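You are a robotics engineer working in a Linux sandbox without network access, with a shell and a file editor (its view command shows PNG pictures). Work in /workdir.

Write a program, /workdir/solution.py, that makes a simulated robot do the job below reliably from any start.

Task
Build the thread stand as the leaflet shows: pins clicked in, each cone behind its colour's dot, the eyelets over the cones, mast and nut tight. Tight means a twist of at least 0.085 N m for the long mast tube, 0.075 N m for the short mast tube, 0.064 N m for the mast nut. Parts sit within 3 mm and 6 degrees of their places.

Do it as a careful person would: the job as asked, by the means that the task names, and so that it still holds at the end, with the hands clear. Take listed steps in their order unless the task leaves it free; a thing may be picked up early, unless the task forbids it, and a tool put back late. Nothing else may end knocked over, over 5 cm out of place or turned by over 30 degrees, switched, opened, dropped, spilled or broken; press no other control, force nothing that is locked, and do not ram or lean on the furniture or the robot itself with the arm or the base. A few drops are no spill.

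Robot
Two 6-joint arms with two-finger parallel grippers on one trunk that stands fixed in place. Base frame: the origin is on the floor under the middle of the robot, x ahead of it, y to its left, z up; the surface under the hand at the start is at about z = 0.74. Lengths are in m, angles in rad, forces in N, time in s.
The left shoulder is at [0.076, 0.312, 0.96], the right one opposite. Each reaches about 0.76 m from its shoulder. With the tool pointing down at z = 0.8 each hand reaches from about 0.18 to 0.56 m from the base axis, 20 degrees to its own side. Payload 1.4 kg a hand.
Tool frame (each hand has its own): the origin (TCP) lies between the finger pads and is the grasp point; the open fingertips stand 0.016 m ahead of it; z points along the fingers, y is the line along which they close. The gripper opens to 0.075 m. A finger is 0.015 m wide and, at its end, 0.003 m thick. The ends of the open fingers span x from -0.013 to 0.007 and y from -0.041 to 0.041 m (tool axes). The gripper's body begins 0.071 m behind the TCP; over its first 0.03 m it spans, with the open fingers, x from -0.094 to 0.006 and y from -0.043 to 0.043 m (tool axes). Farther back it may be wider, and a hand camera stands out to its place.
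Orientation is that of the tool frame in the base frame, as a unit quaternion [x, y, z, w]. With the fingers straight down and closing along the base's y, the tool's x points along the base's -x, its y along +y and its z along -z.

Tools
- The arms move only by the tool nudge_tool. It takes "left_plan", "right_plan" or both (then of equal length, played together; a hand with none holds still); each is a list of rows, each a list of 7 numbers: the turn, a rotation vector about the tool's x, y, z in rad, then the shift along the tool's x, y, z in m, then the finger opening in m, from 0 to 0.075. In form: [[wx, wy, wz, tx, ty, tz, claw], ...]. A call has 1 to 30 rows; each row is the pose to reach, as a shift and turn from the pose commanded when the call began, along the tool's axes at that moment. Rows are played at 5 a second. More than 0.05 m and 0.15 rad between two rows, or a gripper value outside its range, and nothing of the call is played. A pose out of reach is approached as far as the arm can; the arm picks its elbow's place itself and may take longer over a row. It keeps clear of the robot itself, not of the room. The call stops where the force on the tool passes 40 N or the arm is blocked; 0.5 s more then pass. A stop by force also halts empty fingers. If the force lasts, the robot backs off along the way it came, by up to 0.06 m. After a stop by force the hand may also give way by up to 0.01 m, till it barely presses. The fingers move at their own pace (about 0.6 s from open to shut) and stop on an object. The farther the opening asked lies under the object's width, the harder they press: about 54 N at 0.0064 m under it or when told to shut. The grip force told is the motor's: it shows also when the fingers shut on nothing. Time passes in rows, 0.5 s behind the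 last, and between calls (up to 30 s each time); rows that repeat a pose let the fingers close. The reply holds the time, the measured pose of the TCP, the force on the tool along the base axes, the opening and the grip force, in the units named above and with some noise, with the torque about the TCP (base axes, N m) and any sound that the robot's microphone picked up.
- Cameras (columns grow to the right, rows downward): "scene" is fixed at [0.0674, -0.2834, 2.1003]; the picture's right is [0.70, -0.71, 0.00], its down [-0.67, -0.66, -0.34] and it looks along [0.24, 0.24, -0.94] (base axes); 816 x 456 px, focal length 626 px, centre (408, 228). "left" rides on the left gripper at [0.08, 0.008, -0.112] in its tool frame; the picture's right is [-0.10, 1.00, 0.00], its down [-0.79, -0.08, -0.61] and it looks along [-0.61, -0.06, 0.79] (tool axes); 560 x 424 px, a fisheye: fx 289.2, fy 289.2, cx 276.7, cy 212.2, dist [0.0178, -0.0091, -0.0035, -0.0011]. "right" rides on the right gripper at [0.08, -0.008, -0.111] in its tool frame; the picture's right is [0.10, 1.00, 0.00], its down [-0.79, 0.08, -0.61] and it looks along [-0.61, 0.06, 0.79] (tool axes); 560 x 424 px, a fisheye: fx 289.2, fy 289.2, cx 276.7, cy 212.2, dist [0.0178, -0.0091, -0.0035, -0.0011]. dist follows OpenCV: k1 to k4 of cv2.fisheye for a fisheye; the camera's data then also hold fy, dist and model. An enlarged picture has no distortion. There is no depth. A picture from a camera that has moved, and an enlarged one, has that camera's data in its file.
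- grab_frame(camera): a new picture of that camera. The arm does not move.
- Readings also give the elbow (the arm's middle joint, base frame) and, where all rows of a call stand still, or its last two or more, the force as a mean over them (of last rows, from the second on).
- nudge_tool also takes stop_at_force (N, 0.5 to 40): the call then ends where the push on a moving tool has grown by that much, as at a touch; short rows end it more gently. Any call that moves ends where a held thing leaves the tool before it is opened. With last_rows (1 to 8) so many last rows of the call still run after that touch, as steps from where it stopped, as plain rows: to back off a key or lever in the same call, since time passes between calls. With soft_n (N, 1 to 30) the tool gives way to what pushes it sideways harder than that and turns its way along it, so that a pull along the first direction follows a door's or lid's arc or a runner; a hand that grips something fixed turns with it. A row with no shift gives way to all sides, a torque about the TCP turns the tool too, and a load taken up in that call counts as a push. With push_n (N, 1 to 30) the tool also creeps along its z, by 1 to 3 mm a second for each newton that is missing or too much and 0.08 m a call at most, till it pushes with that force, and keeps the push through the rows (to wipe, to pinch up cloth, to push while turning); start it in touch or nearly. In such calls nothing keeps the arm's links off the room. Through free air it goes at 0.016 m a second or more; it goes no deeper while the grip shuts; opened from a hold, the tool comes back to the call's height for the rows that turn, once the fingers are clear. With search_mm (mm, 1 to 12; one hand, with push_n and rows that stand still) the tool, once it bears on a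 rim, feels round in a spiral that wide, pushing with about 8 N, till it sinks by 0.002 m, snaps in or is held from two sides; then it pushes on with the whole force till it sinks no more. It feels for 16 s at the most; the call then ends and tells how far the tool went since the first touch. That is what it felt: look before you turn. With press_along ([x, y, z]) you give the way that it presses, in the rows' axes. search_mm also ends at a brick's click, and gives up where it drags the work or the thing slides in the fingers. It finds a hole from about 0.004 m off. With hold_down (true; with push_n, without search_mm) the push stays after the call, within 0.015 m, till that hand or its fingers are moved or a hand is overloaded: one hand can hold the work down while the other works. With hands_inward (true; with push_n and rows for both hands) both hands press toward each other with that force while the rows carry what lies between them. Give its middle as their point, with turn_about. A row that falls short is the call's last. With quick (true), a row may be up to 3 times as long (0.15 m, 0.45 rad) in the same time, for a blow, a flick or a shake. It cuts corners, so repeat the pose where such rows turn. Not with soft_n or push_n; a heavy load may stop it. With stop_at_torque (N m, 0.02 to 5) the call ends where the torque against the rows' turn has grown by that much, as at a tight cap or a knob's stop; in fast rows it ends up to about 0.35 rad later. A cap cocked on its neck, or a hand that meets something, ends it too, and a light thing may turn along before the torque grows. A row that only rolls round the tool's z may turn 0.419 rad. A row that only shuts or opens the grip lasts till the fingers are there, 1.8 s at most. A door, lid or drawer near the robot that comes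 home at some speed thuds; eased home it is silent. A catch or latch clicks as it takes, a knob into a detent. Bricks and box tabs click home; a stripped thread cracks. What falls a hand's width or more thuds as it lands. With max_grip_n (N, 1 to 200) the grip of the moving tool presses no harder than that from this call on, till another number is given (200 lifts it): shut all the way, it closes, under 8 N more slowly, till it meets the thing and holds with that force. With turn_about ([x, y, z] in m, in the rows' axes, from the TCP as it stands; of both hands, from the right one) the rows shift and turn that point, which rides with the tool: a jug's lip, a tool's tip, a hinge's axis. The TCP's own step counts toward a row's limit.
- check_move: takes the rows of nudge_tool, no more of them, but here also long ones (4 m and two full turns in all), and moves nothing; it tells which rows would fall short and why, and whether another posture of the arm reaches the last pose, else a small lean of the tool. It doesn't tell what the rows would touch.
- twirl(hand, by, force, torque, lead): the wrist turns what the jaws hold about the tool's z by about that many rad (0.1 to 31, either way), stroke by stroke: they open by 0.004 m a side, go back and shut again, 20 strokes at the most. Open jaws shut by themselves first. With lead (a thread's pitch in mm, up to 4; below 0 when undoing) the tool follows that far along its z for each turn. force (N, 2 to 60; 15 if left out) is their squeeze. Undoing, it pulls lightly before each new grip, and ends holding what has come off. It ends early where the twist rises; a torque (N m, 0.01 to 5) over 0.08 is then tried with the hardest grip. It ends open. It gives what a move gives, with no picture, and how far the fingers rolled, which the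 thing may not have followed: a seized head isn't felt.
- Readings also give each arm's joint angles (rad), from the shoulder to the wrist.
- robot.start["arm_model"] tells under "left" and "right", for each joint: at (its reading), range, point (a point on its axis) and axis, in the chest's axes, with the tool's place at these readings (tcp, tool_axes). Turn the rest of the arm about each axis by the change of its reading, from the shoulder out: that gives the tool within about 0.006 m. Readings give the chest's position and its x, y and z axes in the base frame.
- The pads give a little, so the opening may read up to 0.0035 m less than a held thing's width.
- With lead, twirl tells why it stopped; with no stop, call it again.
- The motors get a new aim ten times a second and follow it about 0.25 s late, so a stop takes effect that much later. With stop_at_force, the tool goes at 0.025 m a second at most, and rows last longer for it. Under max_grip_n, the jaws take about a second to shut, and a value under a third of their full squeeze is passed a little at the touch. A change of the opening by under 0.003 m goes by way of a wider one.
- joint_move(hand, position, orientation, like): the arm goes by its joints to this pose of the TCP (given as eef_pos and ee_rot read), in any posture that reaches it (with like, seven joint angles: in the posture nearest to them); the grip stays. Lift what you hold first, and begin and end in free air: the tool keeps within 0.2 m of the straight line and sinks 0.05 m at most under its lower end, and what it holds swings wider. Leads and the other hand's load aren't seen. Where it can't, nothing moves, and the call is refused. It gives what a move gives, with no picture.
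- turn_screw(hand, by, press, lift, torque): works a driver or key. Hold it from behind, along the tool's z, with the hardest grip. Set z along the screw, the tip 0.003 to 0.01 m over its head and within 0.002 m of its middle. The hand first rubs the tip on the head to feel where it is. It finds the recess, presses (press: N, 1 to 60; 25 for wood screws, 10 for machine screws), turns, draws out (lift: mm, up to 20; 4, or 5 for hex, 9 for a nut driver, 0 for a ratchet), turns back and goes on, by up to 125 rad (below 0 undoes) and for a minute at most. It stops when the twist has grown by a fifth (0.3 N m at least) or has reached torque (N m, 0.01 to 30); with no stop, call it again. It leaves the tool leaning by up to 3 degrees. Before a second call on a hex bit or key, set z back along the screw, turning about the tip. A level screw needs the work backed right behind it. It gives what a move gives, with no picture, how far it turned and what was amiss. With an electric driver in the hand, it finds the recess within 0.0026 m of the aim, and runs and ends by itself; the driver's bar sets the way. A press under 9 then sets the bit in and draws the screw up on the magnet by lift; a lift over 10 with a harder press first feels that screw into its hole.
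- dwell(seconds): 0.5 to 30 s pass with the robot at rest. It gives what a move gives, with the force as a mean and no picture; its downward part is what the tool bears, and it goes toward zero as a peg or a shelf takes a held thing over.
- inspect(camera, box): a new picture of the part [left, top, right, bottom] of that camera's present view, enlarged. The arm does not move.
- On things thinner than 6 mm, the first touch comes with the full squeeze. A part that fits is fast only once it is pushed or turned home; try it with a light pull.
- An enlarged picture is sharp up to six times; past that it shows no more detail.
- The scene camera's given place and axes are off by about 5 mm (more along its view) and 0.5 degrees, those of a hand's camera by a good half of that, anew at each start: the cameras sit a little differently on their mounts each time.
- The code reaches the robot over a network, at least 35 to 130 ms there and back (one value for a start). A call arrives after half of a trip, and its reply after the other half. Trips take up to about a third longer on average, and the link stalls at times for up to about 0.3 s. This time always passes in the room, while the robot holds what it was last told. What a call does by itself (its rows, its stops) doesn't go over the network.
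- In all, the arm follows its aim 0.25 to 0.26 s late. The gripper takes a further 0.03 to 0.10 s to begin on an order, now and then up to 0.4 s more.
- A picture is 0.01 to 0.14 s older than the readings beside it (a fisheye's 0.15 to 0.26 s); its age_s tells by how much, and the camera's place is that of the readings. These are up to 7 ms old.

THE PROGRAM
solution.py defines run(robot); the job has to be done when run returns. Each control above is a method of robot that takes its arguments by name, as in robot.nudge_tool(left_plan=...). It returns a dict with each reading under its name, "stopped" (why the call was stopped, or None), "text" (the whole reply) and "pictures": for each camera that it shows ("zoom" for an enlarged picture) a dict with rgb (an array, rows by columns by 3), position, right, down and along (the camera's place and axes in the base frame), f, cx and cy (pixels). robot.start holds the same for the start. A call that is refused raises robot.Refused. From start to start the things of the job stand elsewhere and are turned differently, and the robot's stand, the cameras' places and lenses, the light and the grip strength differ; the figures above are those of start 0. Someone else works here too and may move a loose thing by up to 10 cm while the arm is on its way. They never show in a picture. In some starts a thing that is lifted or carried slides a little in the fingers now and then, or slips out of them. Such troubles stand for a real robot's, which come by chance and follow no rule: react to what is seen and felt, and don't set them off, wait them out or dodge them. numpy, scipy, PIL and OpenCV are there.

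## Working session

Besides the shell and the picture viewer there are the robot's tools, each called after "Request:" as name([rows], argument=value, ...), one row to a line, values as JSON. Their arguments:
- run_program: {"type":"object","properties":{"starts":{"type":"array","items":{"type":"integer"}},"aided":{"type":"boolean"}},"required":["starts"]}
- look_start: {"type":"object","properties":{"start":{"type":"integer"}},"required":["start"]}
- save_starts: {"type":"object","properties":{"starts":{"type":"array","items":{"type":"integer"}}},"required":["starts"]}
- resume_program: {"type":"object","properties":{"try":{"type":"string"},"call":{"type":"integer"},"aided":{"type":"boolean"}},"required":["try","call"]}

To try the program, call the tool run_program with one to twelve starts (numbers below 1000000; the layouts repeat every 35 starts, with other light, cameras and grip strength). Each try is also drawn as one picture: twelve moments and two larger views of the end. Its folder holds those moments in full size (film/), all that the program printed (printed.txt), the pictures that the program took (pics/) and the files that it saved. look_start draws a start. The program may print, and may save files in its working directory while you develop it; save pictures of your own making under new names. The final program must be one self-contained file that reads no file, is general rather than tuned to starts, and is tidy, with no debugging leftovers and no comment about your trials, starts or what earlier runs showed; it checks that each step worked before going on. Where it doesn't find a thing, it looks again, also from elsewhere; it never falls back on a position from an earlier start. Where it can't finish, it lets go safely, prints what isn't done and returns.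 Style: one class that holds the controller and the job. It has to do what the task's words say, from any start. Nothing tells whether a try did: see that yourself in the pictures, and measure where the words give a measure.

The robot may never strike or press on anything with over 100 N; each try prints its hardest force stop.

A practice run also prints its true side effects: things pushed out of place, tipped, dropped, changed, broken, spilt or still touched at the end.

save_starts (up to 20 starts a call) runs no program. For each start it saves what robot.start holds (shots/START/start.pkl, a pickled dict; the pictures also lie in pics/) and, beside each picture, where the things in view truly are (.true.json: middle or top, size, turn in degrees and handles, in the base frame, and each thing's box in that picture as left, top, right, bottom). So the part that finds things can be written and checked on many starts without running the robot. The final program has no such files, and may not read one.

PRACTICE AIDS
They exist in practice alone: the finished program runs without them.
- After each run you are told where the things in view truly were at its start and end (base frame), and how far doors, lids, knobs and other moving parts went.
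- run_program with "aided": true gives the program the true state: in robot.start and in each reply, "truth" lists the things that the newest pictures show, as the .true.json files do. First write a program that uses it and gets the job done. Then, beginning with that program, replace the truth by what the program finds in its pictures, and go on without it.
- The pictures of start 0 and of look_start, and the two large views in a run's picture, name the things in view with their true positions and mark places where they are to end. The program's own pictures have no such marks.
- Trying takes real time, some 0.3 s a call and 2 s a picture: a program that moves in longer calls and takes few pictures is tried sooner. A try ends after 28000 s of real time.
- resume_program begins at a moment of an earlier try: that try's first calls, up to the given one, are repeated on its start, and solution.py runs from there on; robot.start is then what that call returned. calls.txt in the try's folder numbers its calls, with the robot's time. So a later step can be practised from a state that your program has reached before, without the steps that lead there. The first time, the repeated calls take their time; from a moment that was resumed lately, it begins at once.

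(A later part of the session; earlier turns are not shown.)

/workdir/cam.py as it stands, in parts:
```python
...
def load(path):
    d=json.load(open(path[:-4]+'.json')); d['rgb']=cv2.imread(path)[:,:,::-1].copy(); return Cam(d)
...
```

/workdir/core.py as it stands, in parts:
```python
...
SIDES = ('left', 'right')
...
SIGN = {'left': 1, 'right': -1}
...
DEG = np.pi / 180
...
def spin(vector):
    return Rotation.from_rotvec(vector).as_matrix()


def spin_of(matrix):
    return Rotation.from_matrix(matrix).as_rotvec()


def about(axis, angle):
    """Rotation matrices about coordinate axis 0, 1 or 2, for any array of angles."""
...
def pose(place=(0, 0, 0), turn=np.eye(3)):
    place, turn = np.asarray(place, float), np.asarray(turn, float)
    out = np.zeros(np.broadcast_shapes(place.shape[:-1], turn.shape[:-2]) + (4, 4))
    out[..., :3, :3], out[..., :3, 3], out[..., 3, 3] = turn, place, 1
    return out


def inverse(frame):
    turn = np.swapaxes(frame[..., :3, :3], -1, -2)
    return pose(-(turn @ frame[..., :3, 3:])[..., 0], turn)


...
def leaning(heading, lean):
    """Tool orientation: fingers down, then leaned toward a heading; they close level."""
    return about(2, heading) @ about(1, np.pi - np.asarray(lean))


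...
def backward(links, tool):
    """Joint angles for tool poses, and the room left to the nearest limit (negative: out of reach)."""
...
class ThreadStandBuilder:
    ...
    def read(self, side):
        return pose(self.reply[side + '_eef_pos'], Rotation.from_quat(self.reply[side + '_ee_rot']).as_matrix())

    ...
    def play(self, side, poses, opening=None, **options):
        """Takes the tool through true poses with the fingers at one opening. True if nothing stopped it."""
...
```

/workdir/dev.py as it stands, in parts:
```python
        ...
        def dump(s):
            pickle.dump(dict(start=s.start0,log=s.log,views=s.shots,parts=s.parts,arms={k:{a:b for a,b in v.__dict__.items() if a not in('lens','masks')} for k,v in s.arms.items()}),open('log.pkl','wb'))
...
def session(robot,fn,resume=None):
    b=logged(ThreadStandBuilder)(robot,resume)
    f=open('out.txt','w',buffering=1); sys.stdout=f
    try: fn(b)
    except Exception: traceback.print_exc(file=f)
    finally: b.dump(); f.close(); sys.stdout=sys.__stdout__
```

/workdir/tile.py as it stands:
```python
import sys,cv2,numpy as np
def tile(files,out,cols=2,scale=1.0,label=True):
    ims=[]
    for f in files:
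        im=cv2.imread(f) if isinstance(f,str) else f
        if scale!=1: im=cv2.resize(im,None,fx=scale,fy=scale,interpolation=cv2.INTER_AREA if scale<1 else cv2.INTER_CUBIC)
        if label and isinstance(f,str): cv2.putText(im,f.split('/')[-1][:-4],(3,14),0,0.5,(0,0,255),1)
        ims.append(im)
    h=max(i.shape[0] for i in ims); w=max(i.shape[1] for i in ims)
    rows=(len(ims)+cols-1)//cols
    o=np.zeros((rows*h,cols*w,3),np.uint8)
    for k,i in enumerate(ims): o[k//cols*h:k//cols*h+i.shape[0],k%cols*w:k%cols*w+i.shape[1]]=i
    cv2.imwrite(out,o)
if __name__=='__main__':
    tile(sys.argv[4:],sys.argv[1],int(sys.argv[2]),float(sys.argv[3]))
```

```bash
cd /workdir && cat > /tmp/b.py <<'E'
import sys; sys.path.insert(0,'/workdir')
from an import *
# replay aims, print tracking miss at stroke start (open), after shut, at stroke end
for s in (210,215,219):
    D=pickle.load(open(f'runs/025_start{s}/log.pkl','rb')); b=ThreadStandBuilder(Record(start=D['start'])); rows=[]; L=D['log']
    for n,a,r in L:
        m=None
        for k in SIDES:
            if k+'_plan' in a:
                p=a[k+'_plan'][-1]; aim=b.arms[k].aim@pose(p[3:6],spin(p[:3])); b.reply=r
                m=b.read(k)[:3,3]-aim[:3,3]; b.arms[k].aim=b.read(k) if r['stopped'] else aim; m=(k,np.round(m*1000).astype(int).tolist(),r[k+'_force'])
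        rows.append(m)
    idx=[i for i,(n,a,r) in enumerate(L) if a.get('stop_at_torque') in(0.12,0.09)]
    print(s)
    for i in [idx[k] for k in (0,1,5,10,11,15,20,21,25,30)]: print('  ',i,L[i][1]['stop_at_torque'],rows[i][0],'open',rows[i-2][1],'shut',rows[i-1][1],'end',rows[i][1],rows[i][2],'dt',[round(L[j][2]['t']-L[j-1][2]['t'],1) for j in (i-1,i,i+1)])
E
python /tmp/b.py
```

```text
210
   162 0.12 right open [-1, 1, -1] shut [-1, 1, -1] end [0, 1, -2] [-1.7, -2.6, 1.1] dt [1.8, 4.4, 5.0]
   165 0.12 right open [1, -1, 1] shut [0, 0, 1] end [0, 1, 0] [-2.0, -1.8, -0.6] dt [1.8, 4.1, 4.8]
   177 0.12 right open [1, 0, 2] shut [-1, 0, 0] end [0, 1, 0] [-3.2, -2.8, 0.3] dt [2.0, 4.0, 4.9]
   237 0.12 right open [0, -1, 2] shut [-1, 0, 0] end [-1, 1, 0] [-2.8, -4.0, 0.9] dt [2.3, 4.3, 5.2]
   240 0.12 right open [1, 0, 2] shut [-1, 1, 2] end [0, -1, 2] [-2.1, -2.2, 1.0] dt [2.0, 4.0, 5.1]
   252 0.12 right open [0, -1, 2] shut [-1, 0, 2] end [-1, 0, 2] [-2.4, -2.7, -0.6] dt [1.8, 3.9, 4.9]
   765 0.09 right open [0, -1, 2] shut [0, 1, 1] end [0, 1, 1] [-2.1, -2.3, -0.1] dt [2.2, 3.6, 4.4]
   768 0.09 right open [1, 1, 2] shut [0, 1, 1] end [1, 1, 2] [-0.9, -2.8, -0.2] dt [2.2, 4.8, 4.4]
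   780 0.09 right open [-1, 0, 3] shut [0, 0, 3] end [1, 0, 3] [-2.0, -2.7, 0.0] dt [2.2, 5.2, 4.4]
   795 0.09 right open [1, -1, 3] shut [0, 0, 2] end [0, 0, 2] [-2.3, -2.1, -0.4] dt [2.2, 3.7, 4.9]
215
   220 0.12 right open [0, 0, -1] shut [-1, 0, 0] end [-1, 0, 0] [-1.7, -2.7, -0.1] dt [1.8, 4.0, 5.0]
   223 0.12 right open [1, -1, 1] shut [0, 0, 0] end [-1, 0, 1] [-2.2, -2.5, -1.3] dt [2.0, 3.9, 4.8]
   235 0.12 right open [1, 0, 2] shut [0, -1, 2] end [0, -1, 2] [-2.5, -3.7, -0.8] dt [2.0, 3.9, 4.8]
   292 0.12 right open [-1, -1, -2] shut [0, -1, -1] end [-2, 1, -1] [-1.3, -4.5, 1.4] dt [1.7, 4.1, 4.8]
   295 0.12 right open [-1, -1, -2] shut [0, -1, 0] end [-2, 0, 0] [-1.4, -3.5, 0.2] dt [1.8, 4.1, 4.8]
   307 0.12 right open [-1, 0, -1] shut [-1, 1, 0] end [-2, 1, -1] [-0.9, -3.3, 0.2] dt [1.8, 4.0, 4.8]
   822 0.09 right open [-1, -1, -3] shut [1, 0, -3] end [0, 0, -2] [4.3, 2.7, 1.1] dt [2.2, 5.8, 4.9]
   825 0.09 right open [-1, -1, -3] shut [1, 0, -3] end [0, 0, -3] [0.5, -3.5, 0.2] dt [2.1, 6.4, 4.9]
   837 0.09 right open [-2, -1, -3] shut [0, 0, -3] end [0, -1, -3] [-0.4, -3.7, -0.5] dt [2.2, 5.2, 4.8]
   852 0.09 right open [-2, -2, -4] shut [0, 0, -2] end [0, -1, -2] [-0.6, -3.0, -0.6] dt [2.2, 4.8, 4.8]
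219
   180 0.12 left open [0, 1, 0] shut [0, 0, 1] end [0, -1, 2] [-3.7, -0.6, -0.5] dt [2.0, 3.9, 4.8]
   183 0.12 left open [1, -1, 2] shut [0, -1, 1] end [-1, -2, 0] [-2.8, -0.1, -0.3] dt [2.0, 3.9, 4.8]
   195 0.12 left open [0, 0, 0] shut [0, 0, 0] end [0, -1, 1] [-5.3, -0.4, -0.3] dt [1.9, 4.0, 4.8]
   255 0.12 left open [1, 0, 0] shut [0, 1, 0] end [0, -2, 0] [-3.6, -2.2, -3.9] dt [1.9, 4.0, 4.8]
   258 0.12 left open [1, 1, 1] shut [1, 0, -1] end [0, -2, 0] [-3.8, -3.5, -3.5] dt [2.4, 3.9, 4.8]
   270 0.12 left open [0, 0, 0] shut [0, 1, 0] end [0, -1, 0] [-4.2, -2.8, -3.4] dt [1.9, 4.0, 4.8]
   948 0.09 left open [0, 1, 2] shut [1, 2, 1] end [0, 0, 2] [-3.1, -1.1, -2.9] dt [2.1, 4.8, 4.5]
   951 0.09 left open [-1, 1, 2] shut [0, 1, 0] end [0, 1, 1] [-3.1, -0.8, -2.7] dt [2.2, 5.1, 4.4]
   963 0.09 left open [0, 1, 2] shut [0, 1, 1] end [0, 1, 2] [-5.0, -0.8, -3.2] dt [2.2, 5.3, 4.4]
   978 0.09 left open [-1, 0, 2] shut [0, 1, 2] end [-1, 0, 3] [-3.8, -0.6, -1.6] dt [2.2, 4.4, 4.4]
```

```bash
cd /workdir
cat > solution.py <<'E'
import sys; sys.path.insert(0,'/workdir')
from dev import *
def job(b):
    rnd=np.random.default_rng(int(abs(b.reply['left_eef_pos'][0])*1e4)+int(abs(b.reply['left_force'][0])*100)); out=[]; t0=time.time()
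    for side in SIDES:
        tool=pose([0.33,0.37*SIGN[side],1.0],leaning(0,0.3)); arm=b.arms[side]; arm.root=np.eye(4); b.play(side,tool)
    while time.time()-t0<420:
        side=SIDES[rnd.integers(2)]; arm=b.arms[side]
        y=rnd.uniform(0.1,0.5) if rnd.random()<0.65 else rnd.uniform(-0.4,0.1)
        p=[rnd.uniform(0.14,0.25),y*SIGN[side],0.755+abs(rnd.normal())*0.07]
        T=pose(p,leaning(rnd.uniform(-np.pi,np.pi),rnd.uniform(-60,80)*DEG)@about(2,rnd.choice([0,rnd.uniform(-np.pi,np.pi)])))
        q,room=backward(arm.links,T)
        if room<0.04: continue
        gap=rnd.choice([0.03,0.054,0.075]); S=inverse(arm.aim)@T
        r=b.robot.check_move(**{side+'_plan':[[*spin_of(S[:3,:3]),*S[:3,3],gap]]})
        out.append((side,T,q,gap,r['text'],{k:v for k,v in r.items() if k not in('pictures','truth','text')}))
    pickle.dump(out,open('probe.pkl','wb')); print(len(out))
def run(robot): session(robot,job)
E
```

```text
(no output)
```

Request:
run_program(starts=[0,1,4], aided=true)

```text
start 0: the program ran to its end; ended at 152 s after 1187 calls; force stops 0; side effects: none; picture: runs/026_start0/film.png
truly, at the start (base frame, m): cone holder middle [0.46, 0.198, 0.768], turned -91.0 degrees; cone holder middle [0.464, 0.285, 0.757], turned -86.0 degrees; cone holder middle [0.606, -0.004, 0.768], turned -175.0 degrees; cone holder middle [0.298, -0.061, 0.763], turned -134.0 degrees; overlock cone middle [0.465, -0.336, 0.801], turned -63.0 degrees; overlock cone middle [0.365, -0.26, 0.801], turned -90.0 degrees; overlock cone middle [0.372, -0.337, 0.801], turned -99.0 degrees; overlock cone middle [0.45, -0.26, 0.801], turned -90.0 degrees; thread guide arm middle [0.387, -0.08, 0.766], turned -90.0 degrees; spool pin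 middle [0.51, 0.1, 0.801], turned -90.0 degrees; spool pin middle [0.51, 0.148, 0.801], turned -90.0 degrees; spool pin middle [0.56, 0.124, 0.801], turned -90.0 degrees; spool pin middle [0.56, 0.172, 0.801], turned -90.0 degrees; long mast tube middle [0.55, -0.26, 0.814], turned -90.0 degrees; short mast tube middle [0.55, -0.33, 0.803], turned -90.0 degrees; mast nut middle [0.58, 0.2, 0.758], turned -90.0 degrees
truly, at the end (base frame, m): cone holder middle [0.46, 0.198, 0.768], turned -91.0 degrees; cone holder middle [0.464, 0.285, 0.757], turned -86.0 degrees; cone holder middle [0.606, -0.004, 0.768], turned -175.0 degrees; cone holder middle [0.298, -0.061, 0.763], turned -134.0 degrees; overlock cone middle [0.465, -0.336, 0.801], turned -63.0 degrees; overlock cone middle [0.365, -0.26, 0.801], turned -90.0 degrees; overlock cone middle [0.372, -0.337, 0.801], turned -99.0 degrees; overlock cone middle [0.45, -0.26, 0.801], turned -90.0 degrees; thread guide arm middle [0.387, -0.08, 0.766], turned -90.0 degrees; spool pin middle [0.51, 0.1, 0.801], turned -90.0 degrees; spool pin middle [0.51, 0.148, 0.801], turned -90.0 degrees; spool pin middle [0.56, 0.124, 0.801], turned -90.0 degrees; spool pin middle [0.56, 0.172, 0.801], turned -90.0 degrees; long mast tube middle [0.55, -0.26, 0.814], turned -90.0 degrees; short mast tube middle [0.55, -0.33, 0.803], turned -90.0 degrees; mast nut middle [0.58, 0.2, 0.758], turned -90.0 degrees

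start 1: the program ran to its end; ended at 138 s after 1141 calls; force stops 0; side effects: none; picture: runs/026_start1/film.png
truly, at the start (base frame, m): cone holder middle [0.298, 0.25, 0.763], turned -159.0 degrees; cone holder middle [0.319, 0.034, 0.768], turned -150.0 degrees; cone holder middle [0.297, 0.164, 0.762], turned 140.0 degrees; cone holder middle [0.513, 0.318, 0.757], turned 78.0 degrees; overlock cone middle [0.45, -0.295, 0.801], turned -90.0 degrees; overlock cone middle [0.365, -0.21, 0.801], turned -90.0 degrees; overlock cone middle [0.365, -0.295, 0.801], turned -90.0 degrees; overlock cone middle [0.45, -0.21, 0.801], turned -90.0 degrees; thread guide arm middle [0.387, -0.03, 0.766], turned -90.0 degrees; spool pin middle [0.51, 0.15, 0.801], turned -90.0 degrees; spool pin middle [0.51, 0.198, 0.801], turned -90.0 degrees; spool pin middle [0.56, 0.174, 0.801], turned -90.0 degrees; spool pin middle [0.56, 0.222, 0.801], turned -90.0 degrees; long mast tube middle [0.55, -0.21, 0.814], turned -90.0 degrees; short mast tube middle [0.55, -0.28, 0.803], turned -90.0 degrees; mast nut middle [0.58, 0.25, 0.758], turned -90.0 degrees
truly, at the end (base frame, m): cone holder middle [0.298, 0.25, 0.763], turned -159.0 degrees; cone holder middle [0.319, 0.034, 0.768], turned -150.0 degrees; cone holder middle [0.297, 0.164, 0.762], turned 140.0 degrees; cone holder middle [0.513, 0.318, 0.757], turned 78.0 degrees; overlock cone middle [0.45, -0.295, 0.801], turned -90.0 degrees; overlock cone middle [0.365, -0.21, 0.801], turned -90.0 degrees; overlock cone middle [0.365, -0.295, 0.801], turned -90.0 degrees; overlock cone middle [0.45, -0.21, 0.801], turned -90.0 degrees; thread guide arm middle [0.387, -0.03, 0.766],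 turned -90.0 degrees; spool pin middle [0.51, 0.15, 0.801], turned -90.0 degrees; spool pin middle [0.51, 0.198, 0.801], turned -90.0 degrees; spool pin middle [0.56, 0.174, 0.801], turned -90.0 degrees; spool pin middle [0.56, 0.222, 0.801], turned -90.0 degrees; long mast tube middle [0.55, -0.21, 0.814], turned -90.0 degrees; short mast tube middle [0.55, -0.28, 0.803], turned -90.0 degrees; mast nut middle [0.58, 0.25, 0.758], turned -90.0 degrees

start 4: the program ran to its end; ended at 60 s after 1419 calls; force stops 0; side effects: none; picture: runs/026_start4/film.png
truly, at the start (base frame, m): cone holder middle [0.227, 0.22, 0.768], turned 98.0 degrees; cone holder middle [0.408, 0.268, 0.768], turned 13.0 degrees; cone holder middle [0.204, 0.017, 0.764], turned 175.0 degrees; cone holder middle [0.301, 0.289, 0.768], turned 20.0 degrees; overlock cone middle [0.35, -0.295, 0.801], turned -90.0 degrees; overlock cone middle [0.265, -0.21, 0.801], turned -90.0 degrees; overlock cone middle [0.265, -0.295, 0.801], turned -90.0 degrees; overlock cone middle [0.35, -0.21, 0.801], turned -90.0 degrees; thread guide arm middle [0.287, -0.03, 0.766], turned -90.0 degrees; spool pin middle [0.41, 0.15, 0.801], turned -90.0 degrees; spool pin middle [0.41, 0.198, 0.801], turned -90.0 degrees; spool pin middle [0.46, 0.174, 0.801], turned -90.0 degrees; spool pin middle [0.46, 0.222, 0.801], turned -90.0 degrees; long mast tube middle [0.45, -0.21, 0.814], turned -90.0 degrees; short mast tube middle [0.45, -0.28, 0.803], turned -90.0 degrees; mast nut middle [0.467, 0.262, 0.758], turned -172.0 degrees
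truly, at the end (base frame, m): cone holder middle [0.227, 0.22, 0.768], turned 98.0 degrees; cone holder middle [0.408, 0.268, 0.768], turned 13.0 degrees; cone holder middle [0.204, 0.017, 0.764], turned 175.0 degrees; cone holder middle [0.301, 0.289, 0.768], turned 20.0 degrees; overlock cone middle [0.35, -0.295, 0.801], turned -90.0 degrees; overlock cone middle [0.265, -0.21, 0.801], turned -90.0 degrees; overlock cone middle [0.265, -0.295, 0.801], turned -90.0 degrees; overlock cone middle [0.35, -0.21, 0.801], turned -90.0 degrees; thread guide arm middle [0.287, -0.03, 0.766], turned -90.0 degrees; spool pin middle [0.41, 0.15, 0.801], turned -90.0 degrees; spool pin middle [0.41, 0.198, 0.801], turned -90.0 degrees; spool pin middle [0.46, 0.174, 0.801], turned -90.0 degrees; spool pin middle [0.46, 0.222, 0.801], turned -90.0 degrees; long mast tube middle [0.45, -0.21, 0.814], turned -90.0 degrees; short mast tube middle [0.45, -0.28, 0.803], turned -90.0 degrees; mast nut middle [0.467, 0.262, 0.758], turned -172.0 degrees
```

```bash
cd /workdir; ls; wc -l src/*.py; cat src/a_geom.py src/e_kit.py
```

```text
__pycache__
an.py
build.sh
cam.py
core.py
dev.py
dry.py
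ed.py
exp.py
fake.py
k1.py
kin.py
marks.py
mont.py
old_m_class.py
pics
runs
shots
solution.py
src
start0
tab.py
tile.py
v1.py
v2.py
   217 src/a_geom.py
   111 src/b_marks.py
   295 src/c_shapes.py
   230 src/d_finding.py
    61 src/e_kit.py
   526 src/m_class.py
    91 src/n_plan.py
   353 src/o_job.py
  1884 total
"""Builds the thread stand with two soft arms and their hand cameras.

Everything is worked out in the frame of the stand's base plate: the origin is the middle of
the row of holes, on the plate's top; x points away from the dots and z up.
"""
import functools
import itertools
from types import SimpleNamespace as Record

import cv2
import numpy as np
from scipy.optimize import least_squares
from scipy.ndimage import gaussian_filter1d
from scipy.spatial import ConvexHull
from scipy.spatial.distance import cdist
from scipy.spatial.transform import Rotation

SIDES = ('left', 'right')
OTHER = {'left': 'right', 'right': 'left'}
SIGN = {'left': 1, 'right': -1}
UP = np.array([0.0, 0.0, 1.0])
DEG = np.pi / 180
OPEN = 0.075


# ---------------------------------------------------------------- poses

def unit(v):
    v = np.asarray(v, float)
    return v / (np.linalg.norm(v, axis=-1, keepdims=True) + 1e-12)


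def spin(vector):
    return Rotation.from_rotvec(vector).as_matrix()


def spin_of(matrix):
    return Rotation.from_matrix(matrix).as_rotvec()


def about(axis, angle):
    """Rotation matrices about coordinate axis 0, 1 or 2, for any array of angles."""
    angle = np.asarray(angle, float)
    i, j = (axis + 1) % 3, (axis + 2) % 3
    out = np.zeros(angle.shape + (3, 3))
    out[..., axis, axis] = 1
    out[..., i, i] = out[..., j, j] = np.cos(angle)
    out[..., j, i] = np.sin(angle)
    out[..., i, j] = -out[..., j, i]
    return out


def pose(place=(0, 0, 0), turn=np.eye(3)):
    place, turn = np.asarray(place, float), np.asarray(turn, float)
    out = np.zeros(np.broadcast_shapes(place.shape[:-1], turn.shape[:-2]) + (4, 4))
    out[..., :3, :3], out[..., :3, 3], out[..., 3, 3] = turn, place, 1
    return out


def inverse(frame):
    turn = np.swapaxes(frame[..., :3, :3], -1, -2)
    return pose(-(turn @ frame[..., :3, 3:])[..., 0], turn)


def carry(frame, points):
    """Points given in a frame (or in a stack of frames), in that frame's parent."""
    points = np.asarray(points, float)
    if points.ndim == 1:
        return frame[..., :3, :3] @ points + frame[..., :3, 3]
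    return points @ np.swapaxes(frame[..., :3, :3], -1, -2) + frame[..., None, :3, 3]


def shifted(frame, by):
    return pose(frame[..., :3, 3] + by, frame[..., :3, :3])


def swung(frame, centre, angle):
    """A frame turned about the vertical through a point."""
    turn = about(2, angle)
    return pose(centre - turn @ centre, turn) @ frame


def pointed(frame, place, axis):
    """A frame moved to a place with its z along an axis, turned as little as that needs."""
    hinge = np.cross(frame[:3, 2], axis)
    return pose(place, spin(unit(hinge) * np.arctan2(np.linalg.norm(hinge), frame[:3, 2] @ axis)) @ frame[:3, :3])


def leaning(heading, lean):
    """Tool orientation: fingers down, then leaned toward a heading; they close level."""
    return about(2, heading) @ about(1, np.pi - np.asarray(lean))


def apart(a, b):
    """Distance and angle between two poses."""
    return (np.linalg.norm(a[..., :3, 3] - b[..., :3, 3], axis=-1),
            np.linalg.norm(spin_of(np.swapaxes(a[..., :3, :3], -1, -2) @ b[..., :3, :3]), axis=-1))


def between(a, b, shares):
    shares = np.asarray(shares, float)[:, None]
    turn = spin_of(b[:3, :3] @ a[:3, :3].T)
    return pose(a[:3, 3] + shares * (b[:3, 3] - a[:3, 3]), spin(shares * turn) @ a[:3, :3])


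# ---------------------------------------------------------------- the arm's links

def links_of(start, side):
    """Link lengths and joint limits, from the arm model put into its zero posture."""
    model, joints = start['arm_model'][side], [0, 1, 3, 4, 5, 6]
    at, limits, points, axes = (np.array(model[k], float)[joints] for k in ('at', 'range', 'point', 'axis'))
    zero = np.array([0, 0, 0, 0, np.pi / 2, 0])
    frame, where, ways = pose(start['chest position'], np.array(start['chest axes']).T), [], []
    for point, axis, angle in zip(points, unit(axes), zero - at):
        where.append(carry(frame, point))
        ways.append(frame[:3, :3] @ axis)
        turn = spin(axis * angle)
        frame = frame @ pose(point - turn @ point, turn)
    signs = np.sign([way[k] for way, k in zip(ways, (2, 1, 1, 1, 0, 2))])
    wrist = np.array([where[5][0], where[5][1], where[4][2]])
    flat = np.array([1, 0, 1])
    return Record(foot=np.array([*where[0][:2], where[1][2]]), shoulder=where[1][0] - where[0][0],
                  upper=(where[2] - where[1]) * flat, fore=(where[3] - where[2]) * flat,
                  neck=(wrist - where[3]) * flat, hand=carry(frame, model['tcp']) - wrist,
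                  limits=np.sort((limits - zero[:, None]) * signs[:, None], axis=1))


def forward(links, q, joints=False):
    """Tool poses for joint angles; with joints, also shoulder, elbow and both wrist points."""
    q = np.asarray(q, float)
    plane, pitch = about(2, q[..., 0]), np.cumsum(q[..., 1:4], axis=-1)
    chain = [links.foot + plane[..., 0] * links.shoulder]
    for k, link in enumerate((links.upper, links.fore, links.neck)):
        turn = plane @ about(1, pitch[..., k])
        chain.append(chain[-1] + turn @ link)
    turn = turn @ about(0, q[..., 4]) @ about(2, q[..., 5])
    tool = pose(chain[-1] + turn @ links.hand, turn)
    return (tool, np.stack(chain, axis=-2)) if joints else tool


def backward(links, tool):
    """Joint angles for tool poses, and the room left to the nearest limit (negative: out of reach)."""
    wrist = tool[..., :3, 3] - tool[..., :3, :3] @ links.hand - links.foot
    heading = np.arctan2(wrist[..., 1], wrist[..., 0])
    local = about(2, -heading) @ tool[..., :3, :3]
    pitch = np.arctan2(local[..., 0, 2], local[..., 2, 2]) % (2 * np.pi)
    wag = np.arcsin(np.clip(-local[..., 1, 2], -1, 1))
    roll = np.arctan2(local[..., 1, 0], local[..., 1, 1])
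    neck = about(1, pitch) @ links.neck
    out = np.hypot(wrist[..., 0], wrist[..., 1]) - links.shoulder - neck[..., 0]
    rise = wrist[..., 2] - neck[..., 2]
    a, b, span = np.linalg.norm(links.upper), np.linalg.norm(links.fore), np.hypot(out, rise)
    bend = np.arccos(np.clip((span ** 2 - a * a - b * b) / (2 * a * b), -1, 1))
    lift = np.arctan2(out, rise) - np.arctan2(b * np.sin(bend), a + b * np.cos(bend))
    upper, fore = (np.arctan2(link[0], link[2]) for link in (links.upper, links.fore))
    shoulder, elbow = lift - upper, bend - fore + upper
    q = np.stack([heading, shoulder, elbow, pitch - shoulder - elbow, wag, roll], axis=-1)
    room = np.minimum(q - links.limits[:, 0], links.limits[:, 1] - q).min(axis=-1)
    room = np.minimum(room, np.where(span < a + b, bend - 0.25, -0.25 + 5 * (a + b - span)))
    return q, np.minimum(room, 3 * (np.hypot(wrist[..., 0], wrist[..., 1]) - 0.1))


# ---------------------------------------------------------------- cameras

def to_pixels(view, local):
    """Pixels of points given in the camera's own axes."""
    if view.bend is None:
        return local[..., :2] / np.maximum(local[..., 2:], 1e-4) * view.f + view.centre
    off = np.hypot(local[..., 0], local[..., 1]) + 1e-12
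    angle = np.minimum(np.arctan2(off, local[..., 2]), 1.45)
    return local[..., :2] * (angle * np.polyval(view.bend, angle ** 2) / off * view.f)[..., None] + view.centre


def project(view, points):
    return to_pixels(view, (np.asarray(points) - view.pose[:3, 3]) @ view.pose[:3, :3])


def local_rays(view, pixels):
    flat = (np.asarray(pixels, float) - view.centre) / view.f
    if view.bend is None:
        return unit(np.concatenate([flat, np.ones_like(flat[..., :1])], axis=-1))
    off = angle = np.linalg.norm(flat, axis=-1, keepdims=True) + 1e-12
    for _ in range(6):
        angle = off / np.polyval(view.bend, angle ** 2)
    return np.concatenate([flat * np.sin(angle) / off, np.cos(angle)], axis=-1)


def rays(view, pixels):
    return local_rays(view, pixels) @ view.pose[:3, :3].T


def on_level(view, pixels, height):
    way = rays(view, pixels)
    return view.pose[:3, 3] + way * (height - view.pose[2, 3]) / np.minimum(way[..., 2:], -1e-3)


def in_picture(view, pixels, margin=3):
    size = np.array(view.rgb.shape[1::-1])
    inside = ((pixels > margin) & (pixels < size - 1 - margin)).all(axis=-1)
    return inside if view.bend is None else inside & (np.linalg.norm(pixels - view.centre, axis=-1) < view.f - margin)


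def sample(image, pixels):
    """An image's values at a two-dimensional array of pixels."""
    pixels = np.asarray(pixels, np.float32)
    if pixels.size == 0:
        return np.zeros(pixels.shape[:2] + image.shape[2:], np.float32)
    return np.float32(cv2.remap(image, pixels[..., 0], pixels[..., 1], cv2.INTER_LINEAR, borderMode=cv2.BORDER_REPLICATE))


def view_of(picture):
    axes = np.array([picture['right'], picture['down'], picture['along']], float).T
    bend = np.r_[np.asarray(picture['dist'])[::-1], 1] if picture.get('model') == 'fisheye' else None
    return Record(rgb=np.array(picture['rgb'], np.uint8), f=float(picture['f']), bend=bend, maps={},
                  centre=np.array([picture['cx'], picture['cy']], float) - 0.5,
                  told=pose(picture['position'], Rotation.from_matrix(axes).as_matrix()))
def mm(v): return np.round(np.asarray(v) * 1000, 1)  #DBG


# ---------------------------------------------------------------- the kit

KIT = [('cone', colour) for colour in COLOURS] + [(kind, None) for kind in 4 * ['holder'] + ['nut', 'arm', 'long tube', 'short tube'] + 4 * ['pin']]
HOVER, STAND_OFF, LIFT = 0.02, 0.05, 0.035
PROOF_TWIST = 0.15
SURE, LIKELY, FAINT = 0.6, 0.5, 0.3
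LEANS = np.array([-60, -45, -25, 0, 15, 30, 38, 45, 52, 60, 67, 75, 90, 120]) * DEG


def handling(holds, width, opening, squeeze, stands=False, early=(0,), rests=(), headings=range(0, 360, 10), thread=None):
    """How a kind of part is handled; lengths in mm, forces in N.
    holds: the heights where it may be pinched, each with how far ahead of the pads' middle; width: what the fingers then span.
    stands: whether it may be stood on the table. early: how far above its seat it may be let go.
    rests: where blocks stand under it on the board."""
    options = np.array([(height / 1000, ahead / 1000, lean, 0.6 * rank + abs(lean - 0.75))
                        for rank, (height, ahead) in enumerate(holds) for lean in LEANS])
    grasps = pose(options[:, None, :1] * UP, leaning(np.array(headings) * DEG, options[:, 2:3])) @ pose(-options[:, None, 1:2] * UP)
    return Record(grasps=grasps, costs=options[:, 3:], hold=options[0, :2], width=width / 1000, opening=opening / 1000, squeeze=squeeze,
                  stands=stands, early=np.array(early) / 1000, rests=np.array(rests) / 1000, thread=thread)


def thread(run, turns, squeeze, twist, proof):
    """run: how far (mm) a part is drawn in by its thread, in about so many turns. It is turned with the squeeze (N) until
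    the twist (N m) is felt, and then pulled up with the proof squeeze, at which the fingers slip before the thread suffers."""
    return Record(run=run / 1000, turns=turns, squeeze=squeeze, twist=twist, proof=proof)


HANDLING = {
    'cone': handling([(78, 0)], 39, 58, 30, stands=True),
    'holder': handling([(21, 4), (25, 9)], 33, 54, 30, stands=True, early=(0, 15, 30)),
    'nut': handling([(14, 8), (10, 12)], 24, 40, 25, stands=True, thread=thread(6, 6.5, 16, 0.09, 28)),
    'arm': handling([(11, 8)], 18, 36, 40, rests=[(0, -70), (0, 70)], headings=(80, 90, 100, 260, 270, 280)),
    'pin': handling([(80, 0), (84, 12)], 8, 30, 200, rests=[(0, 0)]),
    'long tube': handling([(100, 0), (90, 10)], 17, 40, 200, rests=[(0, 0)], thread=thread(4, 3.2, 32, 0.12, 40)),
    'short tube': handling([(68, 0), (64, 10)], 14, 36, 200, rests=[(0, 0)], thread=thread(4, 3.2, 32, 0.12, 48)),
}


def errand(kind, place, depth, guide, colour=None):
    """A step of the leaflet: a part goes to a place, depth (mm) below the mouth where it meets its guide (None: a hole)."""
    return Record(kind=kind, colour=colour, seat=pose(place), depth=depth / 1000, guide=guide, name=' '.join(filter(None, (colour, kind))))


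ERRANDS = ([errand('long tube', STUD, 14, 'stud'), errand('short tube', STUD + 0.115 * UP, 12, 'long tube')]
           + [errand('pin', hole - 0.011 * UP, 11, None) for hole in HOLES[::-1]]
           + [errand('holder', hole + 0.003 * UP, 83, 'pin') for hole in HOLES[::-1]]
           + [errand('cone', hole, 86, 'holder', colour) for hole, colour in zip(HOLES[::-1], COLOURS[::-1])]
           + [errand('arm', STUD + 0.195 * UP, 24, 'short tube'), errand('nut', STUD + 0.209 * UP, 10, 'short tube')])


def sways(part, size):
    """The ways in which a part may be turned from its pose, as far as they show."""
    return tilts(size, size, 2 * size * (part.kind == 'arm'))


def levelled(frame):
    """A round part's frame turned about its own axis until its y is level."""
    across = unit(np.cross(UP, frame[:3, 2])) if abs(frame[2, 2]) < 0.99 else unit(np.cross(frame[:3, 2], [1, 0, 0]))
    return pose(frame[:3, 3], np.stack([np.cross(across, frame[:3, 2]), across, frame[:3, 2]], axis=1))
```

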